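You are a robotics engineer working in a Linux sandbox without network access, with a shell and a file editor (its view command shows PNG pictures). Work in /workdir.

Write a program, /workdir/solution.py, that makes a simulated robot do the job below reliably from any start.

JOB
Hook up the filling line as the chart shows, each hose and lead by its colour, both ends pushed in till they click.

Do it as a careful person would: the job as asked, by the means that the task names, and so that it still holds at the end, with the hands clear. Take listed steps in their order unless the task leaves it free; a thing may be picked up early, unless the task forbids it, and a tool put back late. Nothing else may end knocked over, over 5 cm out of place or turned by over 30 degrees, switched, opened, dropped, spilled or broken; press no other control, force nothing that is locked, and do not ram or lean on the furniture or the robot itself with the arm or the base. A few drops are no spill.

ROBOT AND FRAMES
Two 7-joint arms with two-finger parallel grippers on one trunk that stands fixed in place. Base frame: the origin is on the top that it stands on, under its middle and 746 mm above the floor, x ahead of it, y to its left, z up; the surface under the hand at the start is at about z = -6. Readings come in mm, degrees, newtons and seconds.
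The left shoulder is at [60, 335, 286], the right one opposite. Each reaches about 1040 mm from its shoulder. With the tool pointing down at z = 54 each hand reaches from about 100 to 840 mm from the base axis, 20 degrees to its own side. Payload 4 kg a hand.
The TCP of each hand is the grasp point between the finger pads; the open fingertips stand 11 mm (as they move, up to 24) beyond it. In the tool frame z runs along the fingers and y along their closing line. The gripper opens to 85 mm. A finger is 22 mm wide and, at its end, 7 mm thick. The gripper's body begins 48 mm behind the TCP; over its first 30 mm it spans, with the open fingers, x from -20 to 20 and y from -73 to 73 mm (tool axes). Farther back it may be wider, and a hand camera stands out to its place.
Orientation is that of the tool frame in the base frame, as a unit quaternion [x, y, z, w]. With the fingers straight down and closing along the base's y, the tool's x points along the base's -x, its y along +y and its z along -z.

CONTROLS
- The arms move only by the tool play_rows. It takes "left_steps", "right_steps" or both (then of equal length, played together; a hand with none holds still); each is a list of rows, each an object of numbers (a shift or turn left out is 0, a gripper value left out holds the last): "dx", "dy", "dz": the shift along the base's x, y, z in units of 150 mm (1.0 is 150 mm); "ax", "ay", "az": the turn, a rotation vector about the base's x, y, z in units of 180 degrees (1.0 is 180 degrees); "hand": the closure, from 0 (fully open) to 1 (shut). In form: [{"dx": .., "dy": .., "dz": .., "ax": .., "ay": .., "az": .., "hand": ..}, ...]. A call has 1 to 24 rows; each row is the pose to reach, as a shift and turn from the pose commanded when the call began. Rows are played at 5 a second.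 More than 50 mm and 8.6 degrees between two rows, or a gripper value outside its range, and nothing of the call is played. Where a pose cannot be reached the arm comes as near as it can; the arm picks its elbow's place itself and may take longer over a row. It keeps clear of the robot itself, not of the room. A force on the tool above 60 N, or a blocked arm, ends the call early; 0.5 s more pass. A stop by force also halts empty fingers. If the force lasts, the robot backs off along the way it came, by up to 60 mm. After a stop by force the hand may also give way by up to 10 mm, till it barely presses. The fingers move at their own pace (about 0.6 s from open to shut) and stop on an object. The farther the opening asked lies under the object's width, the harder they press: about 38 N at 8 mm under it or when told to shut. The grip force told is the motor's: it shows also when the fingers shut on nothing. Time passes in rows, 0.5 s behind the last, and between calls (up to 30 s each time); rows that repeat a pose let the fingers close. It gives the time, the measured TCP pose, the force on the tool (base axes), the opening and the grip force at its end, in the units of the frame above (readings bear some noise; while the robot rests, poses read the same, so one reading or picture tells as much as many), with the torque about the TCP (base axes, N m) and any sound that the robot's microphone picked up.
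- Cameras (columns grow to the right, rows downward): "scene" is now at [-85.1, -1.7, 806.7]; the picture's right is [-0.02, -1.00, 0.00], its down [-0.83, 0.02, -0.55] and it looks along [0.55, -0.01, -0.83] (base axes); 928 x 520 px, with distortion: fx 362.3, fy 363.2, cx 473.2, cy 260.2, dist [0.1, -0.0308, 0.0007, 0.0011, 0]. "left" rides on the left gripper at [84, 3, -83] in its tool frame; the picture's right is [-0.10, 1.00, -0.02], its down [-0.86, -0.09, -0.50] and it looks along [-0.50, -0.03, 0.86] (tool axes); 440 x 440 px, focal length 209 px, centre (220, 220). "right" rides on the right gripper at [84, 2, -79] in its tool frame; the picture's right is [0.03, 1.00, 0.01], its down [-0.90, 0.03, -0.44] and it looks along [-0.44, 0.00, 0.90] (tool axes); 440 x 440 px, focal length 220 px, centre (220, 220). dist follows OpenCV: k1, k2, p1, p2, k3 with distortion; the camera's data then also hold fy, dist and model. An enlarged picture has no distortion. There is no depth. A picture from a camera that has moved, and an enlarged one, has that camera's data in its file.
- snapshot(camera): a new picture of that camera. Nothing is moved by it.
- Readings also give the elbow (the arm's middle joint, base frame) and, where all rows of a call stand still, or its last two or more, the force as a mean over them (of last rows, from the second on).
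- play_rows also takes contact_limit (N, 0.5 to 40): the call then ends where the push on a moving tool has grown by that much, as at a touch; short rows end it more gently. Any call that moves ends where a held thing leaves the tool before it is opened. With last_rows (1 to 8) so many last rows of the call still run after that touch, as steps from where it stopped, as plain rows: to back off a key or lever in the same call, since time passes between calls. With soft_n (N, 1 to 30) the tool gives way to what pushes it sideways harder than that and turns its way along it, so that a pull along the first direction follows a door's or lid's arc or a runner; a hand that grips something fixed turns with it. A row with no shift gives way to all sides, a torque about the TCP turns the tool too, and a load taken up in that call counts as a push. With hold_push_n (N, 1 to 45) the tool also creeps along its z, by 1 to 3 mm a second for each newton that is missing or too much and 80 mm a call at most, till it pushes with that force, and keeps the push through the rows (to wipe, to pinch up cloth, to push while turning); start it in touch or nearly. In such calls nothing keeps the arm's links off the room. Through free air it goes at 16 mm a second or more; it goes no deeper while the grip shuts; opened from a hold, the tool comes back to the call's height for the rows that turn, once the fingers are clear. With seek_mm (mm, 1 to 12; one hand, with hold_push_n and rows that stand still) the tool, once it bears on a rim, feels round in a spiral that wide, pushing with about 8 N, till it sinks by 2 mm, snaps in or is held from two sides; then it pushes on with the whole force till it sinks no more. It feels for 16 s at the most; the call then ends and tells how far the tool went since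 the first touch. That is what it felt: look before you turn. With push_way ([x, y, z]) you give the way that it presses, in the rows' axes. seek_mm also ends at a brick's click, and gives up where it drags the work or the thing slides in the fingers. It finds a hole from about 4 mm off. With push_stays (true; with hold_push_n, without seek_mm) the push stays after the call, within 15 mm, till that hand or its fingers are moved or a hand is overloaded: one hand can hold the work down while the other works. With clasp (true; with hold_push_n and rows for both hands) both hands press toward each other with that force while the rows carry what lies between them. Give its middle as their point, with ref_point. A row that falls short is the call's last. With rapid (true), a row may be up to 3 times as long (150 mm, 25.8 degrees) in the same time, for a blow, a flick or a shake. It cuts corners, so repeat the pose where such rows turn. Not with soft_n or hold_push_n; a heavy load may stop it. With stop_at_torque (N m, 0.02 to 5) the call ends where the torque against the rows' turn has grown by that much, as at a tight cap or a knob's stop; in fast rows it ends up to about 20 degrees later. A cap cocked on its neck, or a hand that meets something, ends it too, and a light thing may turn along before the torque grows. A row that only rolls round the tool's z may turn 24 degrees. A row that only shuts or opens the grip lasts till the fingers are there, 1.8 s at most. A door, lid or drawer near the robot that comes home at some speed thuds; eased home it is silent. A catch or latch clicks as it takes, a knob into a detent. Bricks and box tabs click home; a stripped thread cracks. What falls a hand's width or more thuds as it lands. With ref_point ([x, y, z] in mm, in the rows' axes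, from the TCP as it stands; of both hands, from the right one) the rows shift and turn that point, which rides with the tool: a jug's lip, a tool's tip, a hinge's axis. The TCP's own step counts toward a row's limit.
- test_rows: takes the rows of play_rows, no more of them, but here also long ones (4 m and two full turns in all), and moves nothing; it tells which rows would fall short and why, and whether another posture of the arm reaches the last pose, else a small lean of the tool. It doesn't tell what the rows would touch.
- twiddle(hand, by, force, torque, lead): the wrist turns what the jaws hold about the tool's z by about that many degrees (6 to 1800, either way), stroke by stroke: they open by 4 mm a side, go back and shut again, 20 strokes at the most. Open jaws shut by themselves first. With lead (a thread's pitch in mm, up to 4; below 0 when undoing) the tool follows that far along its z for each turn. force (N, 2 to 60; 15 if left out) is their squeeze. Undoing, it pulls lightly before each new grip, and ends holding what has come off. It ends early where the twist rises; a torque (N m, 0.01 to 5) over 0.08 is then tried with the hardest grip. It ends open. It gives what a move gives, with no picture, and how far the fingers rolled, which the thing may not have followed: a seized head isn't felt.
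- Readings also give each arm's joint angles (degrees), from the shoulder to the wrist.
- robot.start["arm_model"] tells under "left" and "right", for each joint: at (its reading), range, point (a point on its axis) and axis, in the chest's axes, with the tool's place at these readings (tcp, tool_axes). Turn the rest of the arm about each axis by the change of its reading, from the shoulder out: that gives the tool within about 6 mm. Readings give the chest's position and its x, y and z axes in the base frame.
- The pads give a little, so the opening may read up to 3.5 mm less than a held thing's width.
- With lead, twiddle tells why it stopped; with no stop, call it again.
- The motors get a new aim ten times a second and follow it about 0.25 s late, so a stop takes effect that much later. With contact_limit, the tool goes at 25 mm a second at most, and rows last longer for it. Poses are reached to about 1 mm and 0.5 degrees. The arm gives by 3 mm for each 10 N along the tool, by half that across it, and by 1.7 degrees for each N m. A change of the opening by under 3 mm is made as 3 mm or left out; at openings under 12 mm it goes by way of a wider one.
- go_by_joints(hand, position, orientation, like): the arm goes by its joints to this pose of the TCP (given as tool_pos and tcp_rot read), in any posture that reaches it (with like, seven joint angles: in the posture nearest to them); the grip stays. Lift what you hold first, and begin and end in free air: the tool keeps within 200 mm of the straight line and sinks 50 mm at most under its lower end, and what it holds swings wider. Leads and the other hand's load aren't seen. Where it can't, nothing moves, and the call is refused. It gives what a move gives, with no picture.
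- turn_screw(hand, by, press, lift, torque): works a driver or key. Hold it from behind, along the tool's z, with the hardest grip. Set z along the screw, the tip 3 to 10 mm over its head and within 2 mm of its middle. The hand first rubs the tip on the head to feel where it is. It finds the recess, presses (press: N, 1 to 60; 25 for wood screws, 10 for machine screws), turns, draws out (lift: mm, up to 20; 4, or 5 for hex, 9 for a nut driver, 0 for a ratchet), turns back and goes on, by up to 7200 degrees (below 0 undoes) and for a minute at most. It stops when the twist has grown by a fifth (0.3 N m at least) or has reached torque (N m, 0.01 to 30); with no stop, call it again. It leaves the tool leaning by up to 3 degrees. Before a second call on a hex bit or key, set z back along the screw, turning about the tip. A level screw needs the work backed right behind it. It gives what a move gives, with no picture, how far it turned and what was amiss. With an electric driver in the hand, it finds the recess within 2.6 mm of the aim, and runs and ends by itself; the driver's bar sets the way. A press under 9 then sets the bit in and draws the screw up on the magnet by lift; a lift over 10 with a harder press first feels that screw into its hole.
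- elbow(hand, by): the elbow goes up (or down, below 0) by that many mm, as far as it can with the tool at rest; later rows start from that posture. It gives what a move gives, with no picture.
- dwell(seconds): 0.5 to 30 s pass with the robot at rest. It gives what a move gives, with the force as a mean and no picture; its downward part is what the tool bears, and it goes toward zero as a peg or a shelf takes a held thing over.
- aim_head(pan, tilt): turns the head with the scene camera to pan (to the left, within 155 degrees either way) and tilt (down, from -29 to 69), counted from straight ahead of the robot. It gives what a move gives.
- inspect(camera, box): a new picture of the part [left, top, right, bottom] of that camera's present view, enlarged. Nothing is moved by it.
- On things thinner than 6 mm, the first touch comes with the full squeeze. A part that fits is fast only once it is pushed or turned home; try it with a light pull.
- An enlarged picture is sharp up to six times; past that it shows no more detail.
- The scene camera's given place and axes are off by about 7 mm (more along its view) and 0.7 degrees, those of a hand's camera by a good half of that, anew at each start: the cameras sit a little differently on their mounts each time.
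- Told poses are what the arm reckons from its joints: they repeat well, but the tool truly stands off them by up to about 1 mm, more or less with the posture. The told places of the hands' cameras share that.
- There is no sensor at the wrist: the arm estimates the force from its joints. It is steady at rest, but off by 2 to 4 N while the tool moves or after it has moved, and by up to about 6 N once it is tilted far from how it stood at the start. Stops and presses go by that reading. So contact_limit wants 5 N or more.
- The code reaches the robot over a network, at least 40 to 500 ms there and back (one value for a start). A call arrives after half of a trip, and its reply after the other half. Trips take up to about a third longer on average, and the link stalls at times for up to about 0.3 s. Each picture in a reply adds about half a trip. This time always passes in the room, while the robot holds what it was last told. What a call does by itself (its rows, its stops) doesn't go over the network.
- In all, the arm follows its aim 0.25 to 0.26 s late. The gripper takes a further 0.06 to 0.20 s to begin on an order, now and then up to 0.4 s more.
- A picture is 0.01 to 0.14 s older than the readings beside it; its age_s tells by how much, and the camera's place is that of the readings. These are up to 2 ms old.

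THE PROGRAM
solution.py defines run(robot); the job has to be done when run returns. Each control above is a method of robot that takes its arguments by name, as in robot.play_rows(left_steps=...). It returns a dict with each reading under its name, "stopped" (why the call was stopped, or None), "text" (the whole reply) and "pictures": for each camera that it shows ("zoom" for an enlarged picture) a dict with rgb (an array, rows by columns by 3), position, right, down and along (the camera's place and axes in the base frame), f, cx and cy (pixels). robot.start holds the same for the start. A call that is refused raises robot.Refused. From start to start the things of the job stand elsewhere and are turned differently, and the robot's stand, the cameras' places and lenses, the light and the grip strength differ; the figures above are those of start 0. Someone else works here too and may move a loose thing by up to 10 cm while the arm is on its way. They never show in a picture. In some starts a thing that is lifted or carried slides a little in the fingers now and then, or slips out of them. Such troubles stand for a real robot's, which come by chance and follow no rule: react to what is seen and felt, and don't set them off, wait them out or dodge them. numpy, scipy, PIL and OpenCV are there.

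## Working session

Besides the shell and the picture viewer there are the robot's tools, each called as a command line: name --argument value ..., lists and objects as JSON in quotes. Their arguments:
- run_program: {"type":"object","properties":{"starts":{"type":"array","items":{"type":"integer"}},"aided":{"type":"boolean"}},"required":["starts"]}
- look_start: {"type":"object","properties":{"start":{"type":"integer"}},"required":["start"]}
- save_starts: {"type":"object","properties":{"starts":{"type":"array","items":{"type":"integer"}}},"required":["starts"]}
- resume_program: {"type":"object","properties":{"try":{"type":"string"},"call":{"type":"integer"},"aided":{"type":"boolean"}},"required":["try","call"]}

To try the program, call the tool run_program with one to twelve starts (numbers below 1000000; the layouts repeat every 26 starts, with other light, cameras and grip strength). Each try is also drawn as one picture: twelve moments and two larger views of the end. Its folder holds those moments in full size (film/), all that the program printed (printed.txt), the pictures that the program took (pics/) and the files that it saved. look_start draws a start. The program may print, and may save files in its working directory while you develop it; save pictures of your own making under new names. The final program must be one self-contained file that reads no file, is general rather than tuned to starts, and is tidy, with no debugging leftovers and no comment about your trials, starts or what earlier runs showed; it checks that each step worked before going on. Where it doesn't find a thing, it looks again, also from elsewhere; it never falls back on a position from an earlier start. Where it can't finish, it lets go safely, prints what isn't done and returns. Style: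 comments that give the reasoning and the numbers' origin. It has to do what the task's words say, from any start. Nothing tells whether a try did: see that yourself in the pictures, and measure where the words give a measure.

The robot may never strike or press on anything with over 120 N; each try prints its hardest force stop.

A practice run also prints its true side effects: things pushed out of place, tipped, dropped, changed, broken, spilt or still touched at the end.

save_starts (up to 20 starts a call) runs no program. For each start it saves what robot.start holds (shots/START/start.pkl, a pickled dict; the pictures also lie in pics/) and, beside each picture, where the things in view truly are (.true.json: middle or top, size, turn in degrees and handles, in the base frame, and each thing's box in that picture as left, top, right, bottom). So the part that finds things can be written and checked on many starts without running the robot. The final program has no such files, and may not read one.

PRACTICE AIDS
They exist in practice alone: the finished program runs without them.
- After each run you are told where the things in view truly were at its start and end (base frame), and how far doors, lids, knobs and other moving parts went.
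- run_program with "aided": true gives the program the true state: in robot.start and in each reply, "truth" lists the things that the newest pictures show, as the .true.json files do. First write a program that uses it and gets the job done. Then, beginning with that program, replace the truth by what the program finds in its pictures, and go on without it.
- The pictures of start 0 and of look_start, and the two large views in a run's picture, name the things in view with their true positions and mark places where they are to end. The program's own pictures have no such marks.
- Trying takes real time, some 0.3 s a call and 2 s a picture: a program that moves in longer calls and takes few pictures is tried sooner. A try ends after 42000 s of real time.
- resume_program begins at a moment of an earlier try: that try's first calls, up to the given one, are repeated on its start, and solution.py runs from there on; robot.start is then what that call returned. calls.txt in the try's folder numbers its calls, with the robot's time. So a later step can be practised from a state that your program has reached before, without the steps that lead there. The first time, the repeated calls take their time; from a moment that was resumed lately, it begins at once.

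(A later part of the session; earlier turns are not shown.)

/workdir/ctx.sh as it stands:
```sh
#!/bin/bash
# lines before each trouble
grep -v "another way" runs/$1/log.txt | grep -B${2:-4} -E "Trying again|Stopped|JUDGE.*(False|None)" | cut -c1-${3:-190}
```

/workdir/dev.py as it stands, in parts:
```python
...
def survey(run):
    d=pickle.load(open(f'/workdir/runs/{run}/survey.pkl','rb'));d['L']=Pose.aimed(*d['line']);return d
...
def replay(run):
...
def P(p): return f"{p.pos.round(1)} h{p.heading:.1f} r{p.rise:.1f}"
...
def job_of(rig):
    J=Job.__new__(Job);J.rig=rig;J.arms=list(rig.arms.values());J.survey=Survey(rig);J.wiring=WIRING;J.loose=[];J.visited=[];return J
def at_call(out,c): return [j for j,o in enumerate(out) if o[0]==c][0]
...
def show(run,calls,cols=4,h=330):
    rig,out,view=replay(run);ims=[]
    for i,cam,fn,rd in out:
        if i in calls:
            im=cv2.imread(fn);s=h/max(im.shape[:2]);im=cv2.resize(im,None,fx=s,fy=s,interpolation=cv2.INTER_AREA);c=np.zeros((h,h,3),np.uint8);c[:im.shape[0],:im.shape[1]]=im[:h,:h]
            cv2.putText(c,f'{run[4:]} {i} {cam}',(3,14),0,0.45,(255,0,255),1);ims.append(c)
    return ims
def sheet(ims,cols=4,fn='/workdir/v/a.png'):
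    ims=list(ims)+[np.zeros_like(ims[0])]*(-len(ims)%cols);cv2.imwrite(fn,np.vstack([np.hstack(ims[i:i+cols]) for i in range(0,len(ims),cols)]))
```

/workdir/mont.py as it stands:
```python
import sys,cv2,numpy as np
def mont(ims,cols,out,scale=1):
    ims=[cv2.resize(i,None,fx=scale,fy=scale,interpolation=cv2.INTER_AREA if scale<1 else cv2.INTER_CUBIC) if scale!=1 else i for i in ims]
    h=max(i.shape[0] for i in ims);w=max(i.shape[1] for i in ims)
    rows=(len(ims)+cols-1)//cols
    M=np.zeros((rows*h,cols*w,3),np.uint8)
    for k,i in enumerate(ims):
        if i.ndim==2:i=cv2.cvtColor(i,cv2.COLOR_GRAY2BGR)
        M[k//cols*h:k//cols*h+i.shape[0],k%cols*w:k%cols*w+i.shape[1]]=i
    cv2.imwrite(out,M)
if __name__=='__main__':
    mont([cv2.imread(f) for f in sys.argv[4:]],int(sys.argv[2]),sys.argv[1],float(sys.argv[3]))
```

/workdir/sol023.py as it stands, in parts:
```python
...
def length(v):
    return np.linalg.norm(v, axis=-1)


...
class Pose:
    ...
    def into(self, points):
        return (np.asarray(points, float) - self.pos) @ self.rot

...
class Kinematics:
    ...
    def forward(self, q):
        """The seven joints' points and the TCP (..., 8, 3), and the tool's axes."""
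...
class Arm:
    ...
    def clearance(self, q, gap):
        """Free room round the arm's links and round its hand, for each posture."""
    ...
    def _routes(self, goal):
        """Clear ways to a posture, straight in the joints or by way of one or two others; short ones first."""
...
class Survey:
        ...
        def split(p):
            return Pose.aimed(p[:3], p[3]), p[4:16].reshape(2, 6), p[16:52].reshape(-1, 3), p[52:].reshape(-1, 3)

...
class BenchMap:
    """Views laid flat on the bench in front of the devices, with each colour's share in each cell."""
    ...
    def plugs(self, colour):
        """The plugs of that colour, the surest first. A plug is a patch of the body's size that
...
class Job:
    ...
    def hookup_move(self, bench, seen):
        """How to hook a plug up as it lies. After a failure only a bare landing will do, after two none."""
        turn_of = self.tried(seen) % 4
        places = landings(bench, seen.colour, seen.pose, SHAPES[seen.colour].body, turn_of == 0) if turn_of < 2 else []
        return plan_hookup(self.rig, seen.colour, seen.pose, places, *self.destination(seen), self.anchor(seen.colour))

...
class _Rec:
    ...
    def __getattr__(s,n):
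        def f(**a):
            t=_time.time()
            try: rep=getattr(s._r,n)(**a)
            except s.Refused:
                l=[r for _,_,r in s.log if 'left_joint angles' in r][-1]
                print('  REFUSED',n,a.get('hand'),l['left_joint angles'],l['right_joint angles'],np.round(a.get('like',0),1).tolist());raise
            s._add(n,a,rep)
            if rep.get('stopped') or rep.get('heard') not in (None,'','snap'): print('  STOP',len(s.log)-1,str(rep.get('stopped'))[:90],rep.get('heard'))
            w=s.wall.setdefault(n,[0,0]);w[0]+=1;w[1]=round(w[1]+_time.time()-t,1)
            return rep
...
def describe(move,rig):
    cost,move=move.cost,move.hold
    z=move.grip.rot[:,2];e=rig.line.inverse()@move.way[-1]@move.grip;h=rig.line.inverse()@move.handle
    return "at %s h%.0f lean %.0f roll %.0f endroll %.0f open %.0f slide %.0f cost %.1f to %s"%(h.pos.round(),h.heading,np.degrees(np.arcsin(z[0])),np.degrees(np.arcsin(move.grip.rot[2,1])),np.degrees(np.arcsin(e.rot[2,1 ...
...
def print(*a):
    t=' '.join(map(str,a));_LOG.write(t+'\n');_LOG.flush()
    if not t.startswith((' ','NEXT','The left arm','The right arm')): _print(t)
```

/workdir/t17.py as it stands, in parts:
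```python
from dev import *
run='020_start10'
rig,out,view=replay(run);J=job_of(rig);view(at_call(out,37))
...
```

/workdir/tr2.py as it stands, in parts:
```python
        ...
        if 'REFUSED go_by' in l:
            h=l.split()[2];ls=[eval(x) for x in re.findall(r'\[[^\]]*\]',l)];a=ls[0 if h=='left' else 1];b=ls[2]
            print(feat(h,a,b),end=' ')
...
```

run_program --starts '[10,2,3,6,7,8,9,17]'

```text
start 10: the program ran to its end; ended at 899 s after 579 calls; force stops 0; side effects: none; picture: runs/023_start10/film.png
truly, at the start (base frame, mm): red hose middle [864.0, -134.0, 0.0]; red coupler middle [979.0, -159.0, 3.0], turned 83.0 degrees; red coupler middle [753.0, -87.0, 3.0], turned -119.0 degrees; yellow hose middle [673.0, 127.0, 0.0]; yellow coupler middle [788.0, 125.0, 3.0], turned 90.0 degrees; yellow coupler middle [558.0, 131.0, 3.0], turned -92.0 degrees; blue hose middle [840.0, 61.0, -1.0]; blue coupler middle [983.0, -41.0, 3.0], turned -139.0 degrees; blue coupler middle [671.0, 91.0, 3.0], turned 96.0 degrees; green hose middle [293.0, 78.0, -1.0]; green coupler middle [460.0, 72.0, 3.0], turned 111.0 degrees; green coupler middle [178.0, 189.0, 3.0], turned -156.0 degrees; white lead middle [483.0, -63.0, -2.0]; white plug middle [659.0, -100.0, 2.0], turned -134.0 degrees; white plug middle [315.0, -141.0, 2.0], turned 127.0 degrees; black lead middle [361.0, -57.0, -2.0]
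truly, at the end (base frame, mm): red hose middle [806.0, -118.0, 32.0]; red coupler middle [862.0, -182.0, 41.0], turned 1.0 degrees; red coupler middle [762.0, -179.0, 40.0], turned 177.0 degrees; yellow hose middle [685.0, -114.0, 36.0]; yellow coupler middle [712.0, -179.0, 41.0], turned -179.0 degrees; yellow coupler middle [642.0, -177.0, 41.0], turned 179.0 degrees; blue hose middle [488.0, -92.0, 29.0]; blue coupler middle [597.0, -176.0, 41.0], turned 180.0 degrees; blue coupler middle [387.0, -172.0, 41.0], turned 170.0 degrees; green hose middle [453.0, -91.0, 32.0]; green coupler middle [552.0, -175.0, 41.0], turned -2.0 degrees; green coupler middle [342.0, -171.0, 41.0], turned -6.0 degrees; white lead middle [383.0, -86.0, 19.0]; white plug middle [502.0, -175.0, 41.0], turned 179.0 degrees; white plug middle [272.0, -170.0, 41.0], turned 177.0 degrees; black lead middle [333.0, -81.0, 19.0]
Trying again, since the red plug is not where it was seen.
All twelve ends are home as the chart shows.

start 2: the program ran to its end; ended at 799 s after 515 calls; force stops 0; side effects: none; picture: runs/023_start2/film.png
truly, at the start (base frame, mm): red hose middle [408.0, 151.0, -2.0]; red coupler middle [354.0, 259.0, 2.0], turned 24.0 degrees; red coupler middle [471.0, 50.0, 2.0], turned -145.0 degrees; yellow hose middle [308.0, 244.0, -2.0]; yellow coupler middle [346.0, 351.0, 2.0], turned -17.0 degrees; yellow coupler middle [260.0, 142.0, 2.0], turned 152.0 degrees; blue hose middle [178.0, 256.0, -2.0]; blue coupler middle [265.0, 408.0, 2.0], turned -45.0 degrees; blue coupler middle [176.0, 88.0, 2.0], turned -161.0 degrees; green hose middle [290.0, -337.0, -2.0]; green coupler middle [223.0, -176.0, 2.0], turned -143.0 degrees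; green coupler middle [267.0, -501.0, 2.0], turned -31.0 degrees; white lead middle [474.0, -288.0, -4.0]; white plug middle [432.0, -96.0, 1.0], turned 12.0 degrees; white plug middle [517.0, -479.0, 1.0], turned 8.0 degrees; black lead middle [348.0, -182.0, -3.0]
truly, at the end (base frame, mm): red hose middle [407.0, 214.0, 38.0]; red coupler middle [465.0, 276.0, 40.0], turned -104.0 degrees; red coupler middle [475.0, 177.0, 40.0], turned 88.0 degrees; yellow hose middle [419.0, 95.0, 34.0]; yellow coupler middle [480.0, 127.0, 40.0], turned -80.0 degrees; yellow coupler middle [487.0, 57.0, 39.0], turned 166.0 degrees; blue hose middle [421.0, -106.0, 31.0]; blue coupler middle [492.0, 13.0, 40.0], turned -90.0 degrees; blue coupler middle [513.0, -196.0, 40.0], turned -84.0 degrees; green hose middle [425.0, -139.0, 27.0]; green coupler middle [496.0, -32.0, 39.0], turned 95.0 degrees; green coupler middle [517.0, -241.0, 40.0], turned 97.0 degrees; white lead middle [428.0, -211.0, 18.0]; white plug middle [501.0, -82.0, 39.0], turned -84.0 degrees; white plug middle [524.0, -311.0, 39.0], turned 148.0 degrees; black lead middle [429.0, -262.0, 17.0]
All twelve ends are home as the chart shows.

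start 3: the program ran to its end; ended at 884 s after 511 calls; force stops 0; side effects: none; picture: runs/023_start3/film.png
truly, at the start (base frame, mm): red hose middle [393.0, 102.0, -2.0]; red coupler middle [345.0, 212.0, 2.0], turned 21.0 degrees; red coupler middle [444.0, -6.0, 2.0], turned 24.0 degrees; yellow hose middle [263.0, 70.0, -2.0]; yellow coupler middle [268.0, 184.0, 2.0], turned -3.0 degrees; yellow coupler middle [260.0, -43.0, 2.0], turned -177.0 degrees; blue hose middle [180.0, -69.0, -2.0]; blue coupler middle [92.0, 73.0, 2.0], turned -130.0 degrees; blue coupler middle [178.0, -242.0, 2.0], turned -19.0 degrees; green hose middle [205.0, -365.0, -2.0]; green coupler middle [268.0, -203.0, 2.0], turned -32.0 degrees; white lead middle [456.0, -356.0, -4.0]; white plug middle [493.0, -170.0, 0.0], turned 157.0 degrees; white plug middle [503.0, -537.0, 0.0], turned 17.0 degrees; black lead middle [381.0, -353.0, -4.0]; black plug middle [313.0, -160.0, 1.0], turned -139.0 degrees
truly, at the end (base frame, mm): red hose middle [418.0, 83.0, 35.0]; red coupler middle [474.0, 148.0, 40.0], turned -86.0 degrees; red coupler middle [486.0, 48.0, 39.0], turned 98.0 degrees; yellow hose middle [432.0, -34.0, 34.0]; yellow coupler middle [492.0, -1.0, 39.0], turned -80.0 degrees; yellow coupler middle [500.0, -71.0, 39.0], turned -84.0 degrees; blue hose middle [438.0, -235.0, 27.0]; blue coupler middle [505.0, -116.0, 39.0], turned 96.0 degrees; blue coupler middle [530.0, -324.0, 39.0], turned 97.0 degrees; green hose middle [441.0, -270.0, 30.0]; green coupler middle [510.0, -161.0, 39.0], turned -73.0 degrees; green coupler middle [535.0, -369.0, 40.0], turned 92.0 degrees; white lead middle [446.0, -341.0, 17.0]; white plug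 middle [516.0, -210.0, 39.0], turned -80.0 degrees; white plug middle [544.0, -438.0, 39.0], turned 98.0 degrees; black lead middle [448.0, -391.0, 17.0]
Trying again, since a finger came down on something beside the white cord.
All twelve ends are home as the chart shows.

start 6: the program ran to its end; ended at 1026 s after 649 calls; force stops 0; side effects: none; picture: runs/023_start6/film.png
truly, at the start (base frame, mm): red hose middle [445.0, 45.0, 5.0]; red coupler middle [457.0, 164.0, 8.0], turned -3.0 degrees; red coupler middle [416.0, -71.0, 8.0], turned 161.0 degrees; yellow hose middle [239.0, 90.0, 5.0]; yellow coupler middle [295.0, 190.0, 8.0], turned 155.0 degrees; yellow coupler middle [175.0, -5.0, 8.0], turned 144.0 degrees; blue hose middle [335.0, 121.0, 4.0]; blue coupler middle [348.0, 299.0, 8.0], turned 179.0 degrees; blue coupler middle [302.0, -55.0, 8.0], turned -19.0 degrees; green hose middle [276.0, -435.0, 4.0]; green coupler middle [245.0, -260.0, 8.0], turned -158.0 degrees; green coupler middle [248.0, -607.0, 8.0], turned -21.0 degrees; white lead middle [441.0, -439.0, 3.0]; white plug middle [435.0, -257.0, 7.0], turned -161.0 degrees; white plug middle [338.0, -593.0, 7.0], turned -56.0 degrees; black lead middle [335.0, -202.0, 3.0]
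truly, at the end (base frame, mm): red hose middle [414.0, 90.0, 42.0]; red coupler middle [477.0, 148.0, 46.0], turned -90.0 degrees; red coupler middle [479.0, 48.0, 46.0], turned -103.0 degrees; yellow hose middle [416.0, -31.0, 40.0]; yellow coupler middle [480.0, -2.0, 46.0], turned 85.0 degrees; yellow coupler middle [481.0, -72.0, 46.0], turned 174.0 degrees; blue hose middle [404.0, -231.0, 31.0]; blue coupler middle [482.0, -117.0, 46.0], turned 86.0 degrees; blue coupler middle [485.0, -327.0, 46.0], turned 92.0 degrees; green hose middle [402.0, -263.0, 38.0]; green coupler middle [482.0, -162.0, 46.0], turned 90.0 degrees; green coupler middle [485.0, -372.0, 47.0], turned 84.0 degrees; white lead middle [415.0, -354.0, 27.0]; white plug middle [483.0, -212.0, 46.0], turned -88.0 degrees; white plug middle [488.0, -442.0, 46.0], turned 93.0 degrees; black lead middle [398.0, -379.0, 26.0]
Trying again, since a finger came down on something beside the white cord.
Trying again, since a finger came down on something beside the white cord.
Trying again, since a finger came down on something beside the blue cord.
Trying again, since the black cord caught, or its plug slipped out, on the way.
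Trying again, since the fingers did not get beside the black plug.
All twelve ends are home as the chart shows.

start 7: the program ran to its end; ended at 885 s after 559 calls; force stops 0; side effects: none; picture: runs/023_start7/film.png
truly, at the start (base frame, mm): red hose middle [319.0, 266.0, 3.0]; red coupler middle [287.0, 381.0, 7.0], turned 12.0 degrees; red coupler middle [347.0, 149.0, 7.0], turned -167.0 degrees; yellow hose middle [240.0, 202.0, 3.0]; yellow coupler middle [209.0, 313.0, 7.0], turned -162.0 degrees; yellow coupler middle [278.0, 93.0, 7.0], turned 21.0 degrees; blue hose middle [182.0, 69.0, 3.0]; blue coupler middle [94.0, 219.0, 7.0], turned -139.0 degrees; blue coupler middle [223.0, -104.0, 7.0], turned 8.0 degrees; green hose middle [152.0, -209.0, 3.0]; green coupler middle [67.0, -50.0, 7.0], turned -150.0 degrees; green coupler middle [216.0, -375.0, 7.0], turned 16.0 degrees; white lead middle [285.0, -264.0, 1.0]; white plug middle [296.0, -70.0, 5.0], turned 163.0 degrees; white plug middle [271.0, -452.0, 6.0], turned -38.0 degrees; black lead middle [204.0, -247.0, 1.0]
truly, at the end (base frame, mm): red hose middle [325.0, 202.0, 42.0]; red coupler middle [389.0, 259.0, 45.0], turned -91.0 degrees; red coupler middle [389.0, 159.0, 45.0], turned -85.0 degrees; yellow hose middle [325.0, 81.0, 39.0]; yellow coupler middle [389.0, 109.0, 44.0], turned -90.0 degrees; yellow coupler middle [389.0, 39.0, 44.0], turned -87.0 degrees; blue hose middle [308.0, -118.0, 30.0]; blue coupler middle [389.0, -6.0, 44.0], turned -89.0 degrees; blue coupler middle [389.0, -216.0, 44.0], turned 105.0 degrees; green hose middle [306.0, -151.0, 34.0]; green coupler middle [388.0, -51.0, 45.0], turned 93.0 degrees; green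 coupler middle [387.0, -261.0, 45.0], turned 82.0 degrees; white lead middle [304.0, -222.0, 22.0]; white plug middle [390.0, -101.0, 44.0], turned 89.0 degrees; white plug middle [389.0, -331.0, 44.0], turned -97.0 degrees; black lead middle [298.0, -270.0, 31.0]
Trying again, since the right arm finds no clear way.
Trying again, since the right arm finds no clear way.
All twelve ends are home as the chart shows.

start 8: the program ran to its end; ended at 741 s after 488 calls; force stops 0; side effects: none; picture: runs/023_start8/film.png
truly, at the start (base frame, mm): red hose middle [425.0, 248.0, -2.0]; red coupler middle [412.0, 365.0, 2.0], turned 10.0 degrees; red coupler middle [415.0, 128.0, 2.0], turned -11.0 degrees; yellow hose middle [272.0, 182.0, -1.0]; yellow coupler middle [327.0, 282.0, 2.0], turned 149.0 degrees; yellow coupler middle [237.0, 72.0, 2.0], turned -15.0 degrees; blue hose middle [206.0, -22.0, -2.0]; blue coupler middle [197.0, 154.0, 2.0], turned -171.0 degrees; blue coupler middle [167.0, -197.0, 2.0], turned -23.0 degrees; green hose middle [247.0, -344.0, -2.0]; green coupler middle [300.0, -175.0, 2.0], turned -26.0 degrees; green coupler middle [227.0, -522.0, 2.0], turned 178.0 degrees; white lead middle [448.0, -195.0, -3.0]; white plug middle [422.0, -8.0, 0.0], turned 18.0 degrees; white plug middle [411.0, -385.0, 0.0], turned 167.0 degrees; black lead middle [364.0, -363.0, -3.0]
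truly, at the end (base frame, mm): red hose middle [406.0, 155.0, 35.0]; red coupler middle [463.0, 218.0, 40.0], turned -84.0 degrees; red coupler middle [475.0, 119.0, 39.0], turned -115.0 degrees; yellow hose middle [420.0, 34.0, 34.0]; yellow coupler middle [481.0, 70.0, 40.0], turned -76.0 degrees; yellow coupler middle [489.0, 0.0, 39.0], turned -93.0 degrees; blue hose middle [425.0, -164.0, 30.0]; blue coupler middle [494.0, -45.0, 40.0], turned -86.0 degrees; blue coupler middle [518.0, -253.0, 39.0], turned -92.0 degrees; green hose middle [430.0, -198.0, 27.0]; green coupler middle [499.0, -89.0, 39.0], turned -63.0 degrees; green coupler middle [524.0, -298.0, 40.0], turned 97.0 degrees; white lead middle [433.0, -266.0, 18.0]; white plug middle [506.0, -139.0, 39.0], turned -82.0 degrees; white plug middle [533.0, -367.0, 39.0], turned -84.0 degrees; black lead middle [436.0, -322.0, 19.0]
All twelve ends are home as the chart shows.

start 9: the program ran to its end; ended at 927 s after 548 calls; force stops 0; side effects: none; picture: runs/023_start9/film.png
truly, at the start (base frame, mm): red hose middle [461.0, 101.0, -4.0]; red coupler middle [458.0, 220.0, 0.0], turned 2.0 degrees; red coupler middle [441.0, -17.0, 0.0], turned 164.0 degrees; yellow hose middle [353.0, 184.0, -3.0]; yellow coupler middle [372.0, 296.0, 0.0], turned 168.0 degrees; yellow coupler middle [353.0, 69.0, 0.0], turned 5.0 degrees; blue hose middle [216.0, 61.0, -4.0]; blue coupler middle [273.0, 229.0, 0.0], turned -32.0 degrees; blue coupler middle [221.0, -113.0, 0.0], turned -167.0 degrees; green hose middle [205.0, -357.0, -4.0]; green coupler middle [268.0, -200.0, 0.0], turned -38.0 degrees; green coupler middle [233.0, -527.0, 0.0], turned -150.0 degrees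; white lead middle [425.0, -266.0, -5.0]; white plug middle [469.0, -88.0, -1.0], turned 24.0 degrees; white plug middle [388.0, -445.0, -1.0], turned -158.0 degrees; black lead middle [349.0, -230.0, -6.0]
truly, at the end (base frame, mm): red hose middle [424.0, 145.0, 33.0]; red coupler middle [487.0, 202.0, 38.0], turned -90.0 degrees; red coupler middle [488.0, 102.0, 38.0], turned 92.0 degrees; yellow hose middle [424.0, 24.0, 33.0]; yellow coupler middle [488.0, 53.0, 38.0], turned 98.0 degrees; yellow coupler middle [488.0, -18.0, 38.0], turned -89.0 degrees; blue hose middle [406.0, -174.0, 25.0]; blue coupler middle [488.0, -63.0, 38.0], turned -90.0 degrees; blue coupler middle [488.0, -272.0, 37.0], turned -103.0 degrees; green hose middle [407.0, -208.0, 28.0]; green coupler middle [488.0, -108.0, 38.0], turned -89.0 degrees; green coupler middle [489.0, -318.0, 38.0], turned 87.0 degrees; white lead middle [404.0, -269.0, 16.0]; white plug middle [489.0, -158.0, 38.0], turned -88.0 degrees; white plug middle [490.0, -388.0, 38.0], turned -91.0 degrees; black lead middle [401.0, -326.0, 16.0]
Trying again, since a finger came down on something beside the red cord.
All twelve ends are home as the chart shows.

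start 17: the program ran to its end; ended at 954 s after 530 calls; force stops 0; side effects: none; picture: runs/023_start17/film.png
truly, at the start (base frame, mm): red hose middle [444.0, 107.0, 3.0]; red coupler middle [469.0, 225.0, 7.0], turned -12.0 degrees; red coupler middle [420.0, -11.0, 7.0], turned 167.0 degrees; yellow hose middle [336.0, 150.0, 4.0]; yellow coupler middle [369.0, 260.0, 7.0], turned 165.0 degrees; yellow coupler middle [320.0, 36.0, 7.0], turned -6.0 degrees; blue hose middle [266.0, 223.0, 3.0]; blue coupler middle [328.0, 391.0, 7.0], turned -24.0 degrees; blue coupler middle [245.0, 48.0, 7.0], turned -177.0 degrees; green hose middle [299.0, -438.0, 3.0]; green coupler middle [361.0, -275.0, 7.0], turned -33.0 degrees; green coupler middle [292.0, -616.0, 7.0], turned -173.0 degrees; white lead middle [426.0, -216.0, 3.0]; white plug middle [465.0, -23.0, 6.0], turned 169.0 degrees; white plug middle [393.0, -408.0, 6.0], turned -9.0 degrees; black lead middle [432.0, -321.0, 4.0]
truly, at the end (base frame, mm): red hose middle [443.0, 132.0, 40.0]; red coupler middle [511.0, 181.0, 45.0], turned -99.0 degrees; red coupler middle [503.0, 81.0, 45.0], turned -93.0 degrees; yellow hose middle [432.0, 10.0, 40.0]; yellow coupler middle [498.0, 32.0, 45.0], turned -112.0 degrees; yellow coupler middle [492.0, -38.0, 45.0], turned -104.0 degrees; blue hose middle [396.0, -186.0, 35.0]; blue coupler middle [488.0, -83.0, 45.0], turned -93.0 degrees; blue coupler middle [469.0, -292.0, 45.0], turned -94.0 degrees; green hose middle [394.0, -221.0, 32.0]; green coupler middle [484.0, -128.0, 45.0], turned -94.0 degrees; green coupler middle [466.0, -337.0, 45.0], turned -98.0 degrees; white lead middle [386.0, -290.0, 20.0]; white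 plug middle [481.0, -178.0, 44.0], turned -92.0 degrees; white plug middle [460.0, -407.0, 45.0], turned 86.0 degrees; black lead middle [379.0, -337.0, 20.0]
Trying again, since the fingers did not get beside the green plug.
All twelve ends are home as the chart shows.
```

```bash
cd /workdir && cp solution.py sol023.py && cp -r src src023 && ls runs/023_start6 | grep -v map | tr '\n' ' '; for s in 10 3 6 7 9 17; do echo "== $s"; ./ctx.sh 023_start$s 3 170; done; grep -h "wall" runs/023*/log.txt | cut -c1-12 | tr '\n' ' '
```

```text
calls.txt film film.png final.png log.pkl log.txt pics printed.txt pushes.pkl solution.py survey.pkl == 10
  lying red [ 978.6 -147.4   11.4] h-7.6 r-14.2 8.7 0.33
  lying red [1011.2 -178.    -6.5] h0.2 r-1.2 -9.2 0.48
  lying red [ 980.8 -149.1    9.9] h-6.9 r-13.8 7.2 0.33
Trying again, since the red plug is not where it was seen.
== 3
  HOOK left PUMP START swing -60 at [ -27. -311.   11.] h60 lean 10 roll -8 endroll -0 open 20 slide 0 cost 7.5 to [-120. -360.]
  lying white [ 495.8 -161.4    3.6] h66.3 r-3.0 3.1 0.97
  STOP 46 stopped in row 2 (left hand): the force on the tool changed by as much as was asked; the c None
Trying again, since a finger came down on something beside the white cord.
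== 6
  HOOK right PUMP START swing -108 at [ -63. -397.   12.] h108 lean 10 roll 0 endroll 0 open 26 slide 0 cost 3.7 to [-120. -360.]
  lying white [ 433.1 -249.2   10.5] h109.1 r-2.9 3.3 0.95
  STOP 129 stopped in row 2 (right hand): the force on the tool changed by as much as was asked; the  None
Trying again, since a finger came down on something beside the white cord.
--
  HOOK right PUMP START swing -108 at [ -63. -397.   12.] h108 lean 10 roll 0 endroll 0 open 26 slide 0 cost 3.7 to [-120. -360.]
  lying white [ 432.9 -248.8   10.3] h109.1 r-2.6 3.1 0.95
  STOP 142 stopped in row 2 (right hand): the force on the tool changed by as much as was asked; the  None
Trying again, since a finger came down on something beside the white cord.
--
  HOOK left NOZZLES A swing 76 at [-230. -444.    8.] h-76 lean 10 roll 0 endroll -15 open 22 slide 6 cost 16.3 to [-120. -475.]
  lying blue [ 266.2 -297.3   10.2] h-75.0 r-0.4 2.0 0.96
  STOP 265 stopped in row 2 (left hand): the force on the tool changed by as much as was asked; the c None
Trying again, since a finger came down on something beside the blue cord.
--
  lying black [ 424.3 -390.7    8.1] h-4.3 r-1.4 1.0 0.95
  took right gap 14.3 grip 43.1 off [0.1  0.45 0.33]
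  STOP 377 stopped in row 11 (right hand): the force on the tool changed by as much as was asked; the None
Trying again, since the black cord caught, or its plug slipped out, on the way.
--
  lying black [ 425.  -470.3    0.6] h-48.1 r-20.2 -6.6 0.61
  lying black [ 428.9 -471.5    2.3] h-49.7 r-25.2 -4.9 0.73
  lying black [ 428.3 -471.     2. ] h-46.5 r-33.6 -5.2 0.69
Trying again, since the fingers did not get beside the black plug.
== 7
  standout [ 2.  -0.1  0. ] h-0.4 r-0.8 0.83
  JUDGE FILTER IN True
NEXT red [(15, [-176.0, 55.0], 'right')] call 80
Trying again, since the right arm finds no clear way.
NEXT red [(25, [-176.0, 55.0], 'right')] call 82
Trying again, since the right arm finds no clear way.
== 9
  HOOK left URN OUT swing -75 at [-124.   65.    8.] h75 lean 10 roll 0 endroll 0 open 22 slide 6 cost 16.2 to [-70.  -0.]
  lying red [373.  265.2   2. ] h74.9 r-0.8 2.4 1.0
  STOP 90 stopped in row 2 (left hand): the force on the tool changed by as much as was asked; the c None
Trying again, since a finger came down on something beside the red cord.
== 17
  lying green [ 366.6 -266.6    9.5] h56.3 r-1.1 1.6 0.78
  lying green [ 366.2 -250.5   14.1] h67.4 r2.9 6.3 0.17
  lying green [ 372.6 -246.4   13.5] h57.4 r12.7 5.6 0.18
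Trying again, since the fingers did not get beside the green plug.
 wall 1078 {  wall 1069 {  wall 926 {'  wall 970 {'  wall 1219 {  wall 1010 {  wall 877 {'  wall 1039 { 
```

```bash
cd /workdir && cat > t18.py <<'E'
from dev import *
for run,c in (('023_start3',46),('023_start6',129),('023_start6',142),('023_start6',265),('023_start9',90)):
    log=pickle.load(open(f'runs/{run}/log.pkl','rb'));h='left' if 'left_steps' in log[c][1] else 'right';L=survey(run)['L']
    prev=[r for _,_,r in log[:c] if h+'_tool_pos' in r][-1];r=log[c][2];rows=log[c][1][h+'_steps']
    print(run,c,'z',r[h+'_tool_pos'][2]-L.pos[2],'goal',prev[h+'_tool_pos'][2]+rows[-1]['dz']*150-L.pos[2],prev[h+'_wrist_force'],r[h+'_wrist_force'],r[h+'_finger_gap'],r[h+'_joint angles'])
ims=show('023_start3',[42,45])+show('023_start6',[128,141,264])+show('023_start9',[86,89])
sheet(ims)
E
rm -f v/a.png; python3 t18.py; sed -n '/HOOK.*BATTERY/,$p' runs/023_start6/log.txt | cut -c1-170 | head -48
```

```text
023_start3 46 z 32.25947407929366 goal 28.200688804072335 [-0.1, -1.2, -0.6] [0.1, -0.5, 0.2] 19.5 [71.9, 67.3, 41.9, 56.5, -28.1, 63.7, 72.1]
023_start6 129 z 35.91239697262414 goal 26.72016360608762 [-0.2, -1.9, 0.9] [1.1, -2.6, 0.2] 25.5 [17.5, 38.3, 22.2, 116.7, 140.0, -37.5, 143.8]
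023_start6 142 z 34.61239697262413 goal 26.04416223200305 [0.9, -1.3, 2.2] [-0.8, -2.0, 0.3] 25.5 [16.9, 38.4, 21.6, 116.9, 139.5, -37.3, 144.8]
023_start6 265 z 33.61239697262413 goal 26.139551830934824 [-0.2, 0.8, 0.9] [0.1, 0.3, 2.8] 22.0 [51.2, 62.6, -43.2, 72.3, 49.3, 51.6, 152.8]
023_start9 90 z 31.548206693940905 goal 26.380929272060182 [-0.3, 0.4, 0.9] [-0.4, -0.8, 3.7] 22.4 [73.7, 72.0, 86.8, 131.4, 105.7, -65.7, -20.6]
  HOOK right BATTERY POWER swing 5 at [ -74. -538.    7.] h-5 lean 10 roll 0 endroll 0 open 26 slide 0 cost 3.7 to [ -70. -665.]
  lying black [ 424.3 -390.7    8.1] h-4.3 r-1.4 1.0 0.95
  took right gap 14.3 grip 43.1 off [0.1  0.45 0.33]
  STOP 377 stopped in row 11 (right hand): the force on the tool changed by as much as was asked; the None
Trying again, since the black cord caught, or its plug slipped out, on the way.
  STOP 378 stopped in row 1 (right hand): the force on the tool changed by as much as was asked; the  None
  STOP 379 stopped in row 4 (right hand): the force on the tool changed by as much as was asked; the  None
NEXT black [(9, [-68.0, -641.0], 'right')] call 385
  lying black [ 421.2 -469.6   17.4] h-31.9 r-10.3 10.2 0.57
  lying black [ 417.8 -467.    40.6] h-30.9 r30.6 33.4 0.87
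  TOW right r 7 at [ -82. -614.   40.] h-32 lean 0 roll -17 endroll -17 open 20 slide 0 cost 8.8 to [-138. -606.]
  lying black [ 417.2 -465.1   42.6] h-28.0 r36.8 35.4 0.68
  took right gap 13.6 grip 42.7 off [ 0.51  0.54 -0.28]
  STOP 396 stopped in row 6 (right hand): the force on the tool changed by as much as was asked; the  None
  STOP 397 stopped in row 1 (right hand): the force on the tool changed by as much as was asked; the  None
NEXT black [(8, [-79.0, -636.0], 'right')] call 404
  lying black [ 420.1 -472.6   15.6] h-46.5 r7.1 8.5 0.95
  HOOK right BATTERY POWER swing 48 at [ -80. -620.   15.] h-48 lean 10 roll 0 endroll -15 open 20 slide 14 cost 10.2 to [ -70. -665.]
  lying black [ 420.  -472.2   16.4] h-46.6 r7.8 9.2 0.96
  lying black [ 417.9 -468.3   14.3] h-49.2 r7.5 7.1 0.59
  lying black [ 417.5 -468.    11. ] h-50.7 r-24.4 3.8 0.85
  lying black [ 425.  -470.3    0.6] h-48.1 r-20.2 -6.6 0.61
  lying black [ 428.9 -471.5    2.3] h-49.7 r-25.2 -4.9 0.73
  lying black [ 428.3 -471.     2. ] h-46.5 r-33.6 -5.2 0.69
Trying again, since the fingers did not get beside the black plug.
NEXT black [(18, [-79.0, -633.0], 'right')] call 426
  lying black [ 425.1 -475.4    7.8] h-48.7 r-2.4 0.7 0.92
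  HOOK right BATTERY POWER swing 50 at [ -75. -623.    7.] h-50 lean 10 roll 0 endroll 0 open 20 slide 8 cost 7.2 to [ -70. -665.]
  lying black [ 425.5 -475.6    7.6] h-48.6 r-1.2 0.4 0.96
  lying black [ 426.6 -472.1    7.4] h-47.2 r-2.0 0.2 0.82
  took right gap 14.1 grip 43.2 off [ 1.48 -2.44 -0.18]
  held [ 0.4 -0.5 -0.1] h0.1 r-0.4 0.78
  hole [-0.   -0.38 -0.23]
  push cap 35 [-0.3  0.6] -12.2:0 -9.3:-0 -7.2:1 -5.1:3 -3.9:7 -1.1:8 0.7:9! [-0.2  0.1]
  standout [ 0.7 -0.2  0.2] h-0.3 r0.1 0.92
  JUDGE BATTERY POWER True
NEXT green [(16, [-268.0, -457.0], 'left'), (18, [-268.0, -839.0], 'right'), (17, [-272.0, -773.0], 'right')] call 458
  lying green [ 236.1 -310.2    9.8] h103.4 r-0.1 1.6 0.98
  HOOK left PUMP B swing -102 at [-261. -453.    8.] h102 lean 5 roll -8 endroll -0 open 22 slide 0 cost 14.6 to [-120. -310.]
  lying green [ 236.5 -310.7    9.7] h103.4 r-0.2 1.5 1.0
  took left gap 16.1 grip 42.7 off [ 0.1   0.01 -0.23]
  held [-0.9  0.3 -0. ] h0.4 r-0.1 0.89
  hole [ 0.   -0.15 -0.29]
  push cap 34 [0.6 0.4] -14.8:0 -11.6:-1 -10.4:4 -9.9:6 -9.4:8 -7.1:9 -7.0:12 -6.1:16 -5.6:19 -5.7:21 -4.6:24 -2.2:24 -0.7:25! [0.  0.4]
  standout [0.2 0.1 0.4] h-0.1 r1.0 0.99
  JUDGE PUMP B True
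NEXT green [(11, [-277.0, -546.0], 'left')] call 497
  REFUSED go_by_joints left [11.3, -1.1, -14.6, 65.4, -26.3, 64.9, 115.6] [-145.1, 25.1, -158.3, 71.9, 4.9, 103.0, 137.2] [22.0, 21.6, -29.5, 59.4, -53.4, 26.5, 89.5]
```

View /workdir/v/a.png

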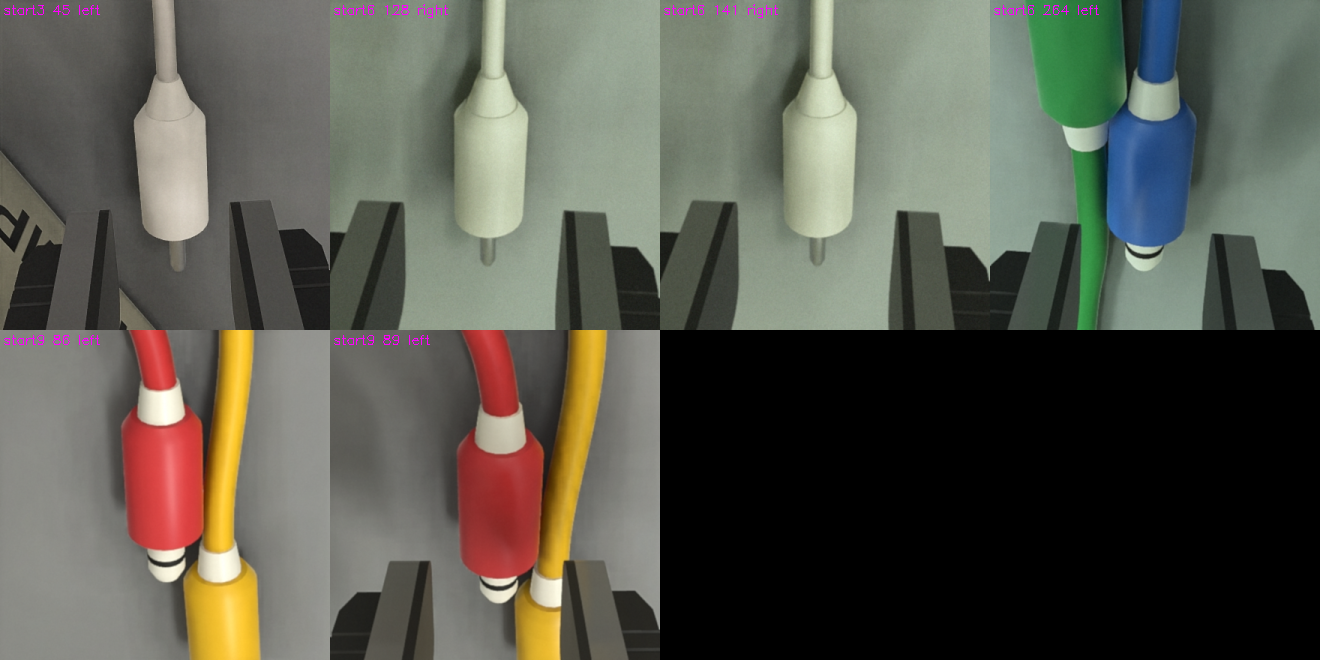

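```bash
cd /workdir && cat > t18.py <<'E'
from dev import *
run='023_start6';log=pickle.load(open(f'runs/{run}/log.pkl','rb'));L=survey(run)['L']
for c in (376,377,378,379,380,395,396,397):
    r=log[c][2];print(c,L.into(r['right_tool_pos']).round(),np.array(r['right_wrist_force'])@L.rot,r['right_joint angles'],len(log[c][1].get('right_steps',[])))
ms=sorted(glob.glob(f'runs/{run}/map*.jpg'));print([m[-7:-4] for m in ms if '330'<m[-7:-4]<'410'])
ims=[cv2.resize(cv2.imread(m)[:230,480:880],None,fx=1.2,fy=1.2) for m in ms if '330'<m[-7:-4]<'406'][:6]
sheet(ims,3)
E
rm -f v/a.png; python3 t18.py; sed -n '/JUDGE FILTER IN/,$p' runs/023_start7/log.txt | grep -E "NEXT|HOOK|TOW|Trying|REFUSED" | cut -c1-170 | head -8
```

```text
376 [ -93. -536.   27.] [-0.66 -2.99  2.3 ] [-56.6, 64.1, -74.5, 133.0, 91.1, 59.4, 100.0] 2
377 [ -91. -607.   92.] [ 2.64  1.85 -1.  ] [-71.5, 57.0, -83.7, 131.8, 84.8, 60.4, 117.4] 13
378 [ -97. -605.   92.] [ 5.81  0.29 -1.6 ] [-73.0, 56.7, -84.2, 133.9, 86.4, 59.0, 115.7] 2
379 [ -94. -605.   53.] [ 2.88 -0.96  0.  ] [-69.6, 61.3, -77.5, 136.0, 96.8, 58.4, 108.7] 4
380 [ -94. -605.   53.] [ 0.45 -2.81 -0.9 ] [-69.7, 61.4, -77.5, 136.0, 97.0, 58.3, 108.6] 2
395 [-101. -593.   50.] [-0.41 -0.59 -0.3 ] [-32.9, 82.3, -79.2, 144.7, 102.4, 117.1, 35.3] 2
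396 [ -95. -596.   42.] [ 1.54 -2.93  1.1 ] [-46.9, 72.6, -80.9, 129.8, 91.2, 93.2, 69.2] 13
397 [ -91. -596.   36.] [ 3.65 -2.77  0.5 ] [-46.5, 73.0, -79.8, 130.0, 92.8, 92.7, 68.3] 1
['331', '334', '364', '369', '385', '388', '404', '407']
NEXT red [(15, [-176.0, 55.0], 'right')] call 80
Trying again, since the right arm finds no clear way.
NEXT red [(25, [-176.0, 55.0], 'right')] call 82
Trying again, since the right arm finds no clear way.
NEXT red [(40, [-176.0, 55.0], None)] call 84
  TOW right r 8 at [-173.   55.    8.] h105 lean 20 roll 0 endroll 0 open 22 slide 56 cost 13.3 to [-105.   55.]
NEXT red [(6, [-132.0, 71.0], 'right')] call 107
  HOOK right URN OUT swing -86 at [-133.   70.    8.] h86 lean 10 roll 0 endroll 0 open 28 slide 0 cost 5.2 to [-70.  -0.]
```

View /workdir/v/a.png

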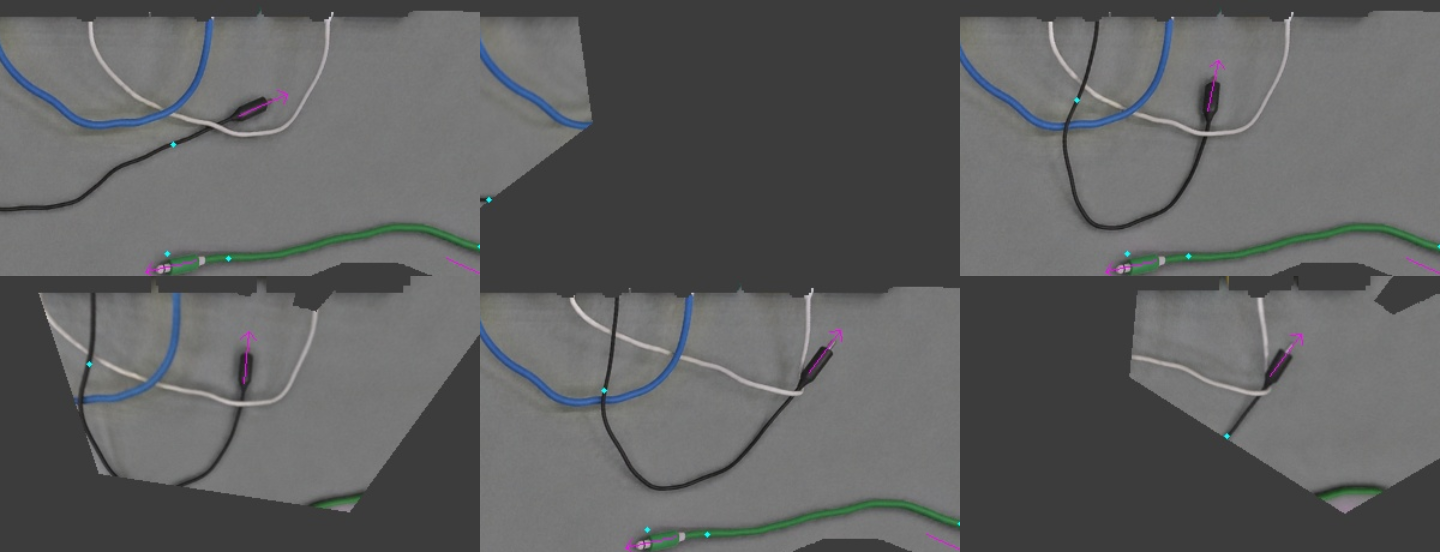

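```bash
cd /workdir && cat > t19.py <<'E'
from dev import *
run='023_start7'
rig,out,view=replay(run);J=job_of(rig);rig.plugged={1:True}
j=at_call(out,80);vs=[view(j-1),view(j)];b=BenchMap(rig,vs,4)
for s in b.plugs('red'):
    m=J.hookup_move(b,s);print(P(s.pose),m and describe(m,rig))
    if m:
        a=m.arm;print(a.name,a.joints,m.posture,a.clearance(m.posture[None],a.gap),a.clearance(m.posture[None],m.hold.opening),a.gap)
        t=time.time();print(len(list(a._routes(m.posture))),time.time()-t)
        q=np.linspace(a.joints,m.posture,20);print(np.array(a.clearance(q,a.gap)).round(),a.kin.forward(q)[0][:,7].round().T)
E
python3 t19.py; grep -c REFUSED runs/023*/log.txt
```

```text
[225.5 319.2   6.5] h108.1 r0.0 at [-174.   60.    8.] h108 lean 10 roll 0 endroll 0 open 22 slide 62 cost 15.1 to [-70.  -0.]
right [ -1.3 -23.9  -0.4  71.9  -0.5 103.2  88.4] [ 81.46  57.71  18.49  46.61 157.21 -70.02  42.18] (array([0.95]), array([30.58])) (array([0.95]), array([30.58])) 25.5
0 3.86468768119812
[[188. 188. 188. 188. 188. 188. 188. 188. 172. 159. 156. 164. 164.  92.  28. -14. -28. -49. -38.   1.]
 [194. 225. 251. 229. 168. 113.  66.  30.   6.  -5.   2.  29.  73.  69.  22.  -4.  14.  66.  51.  31.]] [[ 272.  340.  407.  471.  532.  588.  637.  675.  700.  708.  699.  672.  627.  568.  499.  427.  357.  296.  247.  212.]
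 [-329. -360. -382. -391. -384. -358. -311. -245. -159.  -60.   48.  156.  257.  343.  407.  446.  457.  443.  408.  359.]
 [ 610.  629.  653.  682.  715.  749.  782.  809.  826.  828.  812.  778.  724.  652.  566.  471.  374.  282.  200.  135.]]
runs/023_start10/log.txt:0
runs/023_start17/log.txt:3
runs/023_start2/log.txt:12
runs/023_start3/log.txt:2
runs/023_start6/log.txt:11
runs/023_start7/log.txt:4
runs/023_start8/log.txt:2
runs/023_start9/log.txt:4
```

```bash
cd /workdir && cat > tr3.py <<'E'
from dev import *
import re
rig,_,_=replay('020_start10')
R=[];A=[]
def f(h,a,b):
    k=rig.arms[h].kin;p,r=k.forward(np.array([a,b]));return np.r_[h=='left',p[1,7],length(p[1,7]-k.shoulder),p[1,5,2]-p[0,5,2],p[1,5,2]-min(p[:,7,2]),r[1,2,2],b[1],b[3],b[5],abs(np.subtract(a,b))[:4].max()]
for g in glob.glob('runs/02[03]*/log.txt'):
    for l in open(g):
        if 'REFUSED go_by' in l:
            h=l.split()[2];ls=[eval(x) for x in re.findall(r'\[[^\]]*\]',l)];R.append(f(h,ls[0 if h=='left' else 1],ls[2]))
    log=pickle.load(open(g[:-3]+'pkl','rb'));last=log[0][2]
    for n,a,r in log[1:]:
        if n=='go_by_joints': h=a['hand'];A.append(f(h,last[h+'_joint angles'],a['like']))
        if 'left_joint angles' in r: last=r
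R=np.array(R);A=np.array(A);print(len(R),len(A));print(np.percentile(R,[0,10,50,90,100],axis=0))
im=np.full((500,1000,3),255,np.uint8)
for D,c in ((A,(160,160,160)),(R,(0,0,255))):
    for d in D:
        cv2.circle(im,(int(d[1]/2),int(499-d[3]/2)),2,c,-1)
        if d[3]>700: cv2.circle(im,(int(500+d[1]/2),int(350-d[2]/2)),2,c,-1)
cv2.imwrite('v/a.png',im)
E
rm -f v/a.png; python3 tr3.py
```

```text
55 1736
[[   0.    347.67 -580.37  726.06  573.08 -139.09  -94.3    -0.23  -12.8    52.1   -63.2    11.  ]
 [   0.    389.15 -304.88  746.6   664.77 -104.6   -50.15   -0.05   -3.82   61.    -53.38   13.34]
 [   1.    535.68    5.42  778.23  807.67  -83.75   -4.51    0.13    9.4    75.4   -20.7    18.2 ]
 [   1.    726.11  385.37  862.29  853.6   -64.13  124.42    0.44   32.14   86.96   23.22   24.18]
 [   1.    758.93  511.21  957.56  924.01  -59.9   194.25    0.57   49.4   101.3    32.7    61.3 ]]
```

View /workdir/v/a.png

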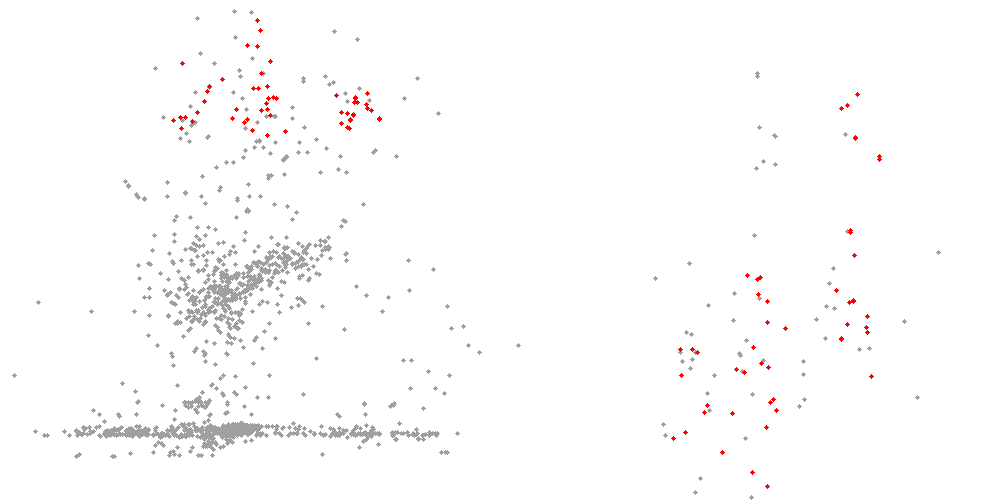

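```bash
cd /workdir && sed -i "s/return np.r_\[h=='left'.*/return np.r_[p[1,5,2]-p[0,5,2],p[1,7,2]-p[0,7,2],r[0,2,2],r[1,2,2]]/; /^im=/,\$d" tr3.py && cat >> tr3.py <<'E'
for n,D in (('R',R),('A',A)):
    x=-D[:,0]+np.minimum(D[:,1],0);print(n,np.sort(x)[[0,1,2,3,-40,-20,-10,-5,-3,-2,-1]])
x=-A[:,0]+np.minimum(A[:,1],0);print(A[x>60][:12])
E
python3 tr3.py
```

```text
55 1736
[[-139.09  -36.56   -0.82   -0.23]
 [-104.6    -4.04   -0.68   -0.05]
 [ -83.75   48.34   -0.25    0.13]
 [ -64.13  112.34   -0.05    0.44]
 [ -59.9   146.3     0.05    0.57]]
R [ 59.9   62.04  62.06  62.71  69.33  94.01  98.71 102.53 108.25 108.35 124.01]
A [-439.74 -436.71 -393.68 -381.31   67.46   75.39   99.16  114.66  123.74  124.42  125.34]
[[-152.53  -83.47   -0.87   -0.64]
 [ -86.99   -4.2    -0.88   -0.61]
 [-132.91  -14.09   -0.61   -0.22]
 [ -89.87   67.92   -0.88   -0.37]
 [-149.9   -88.2    -0.37   -0.17]
 [-145.16  -76.36   -0.87   -0.64]
 [-144.89  -76.48   -0.86   -0.64]
 [-102.68   37.05   -0.88   -0.42]
 [-147.38  -78.25   -0.87   -0.64]
 [-158.65  -90.3    -0.86   -0.64]
 [-124.42    9.68   -0.46   -0.02]
 [-153.9   -84.38   -0.87   -0.64]]
```

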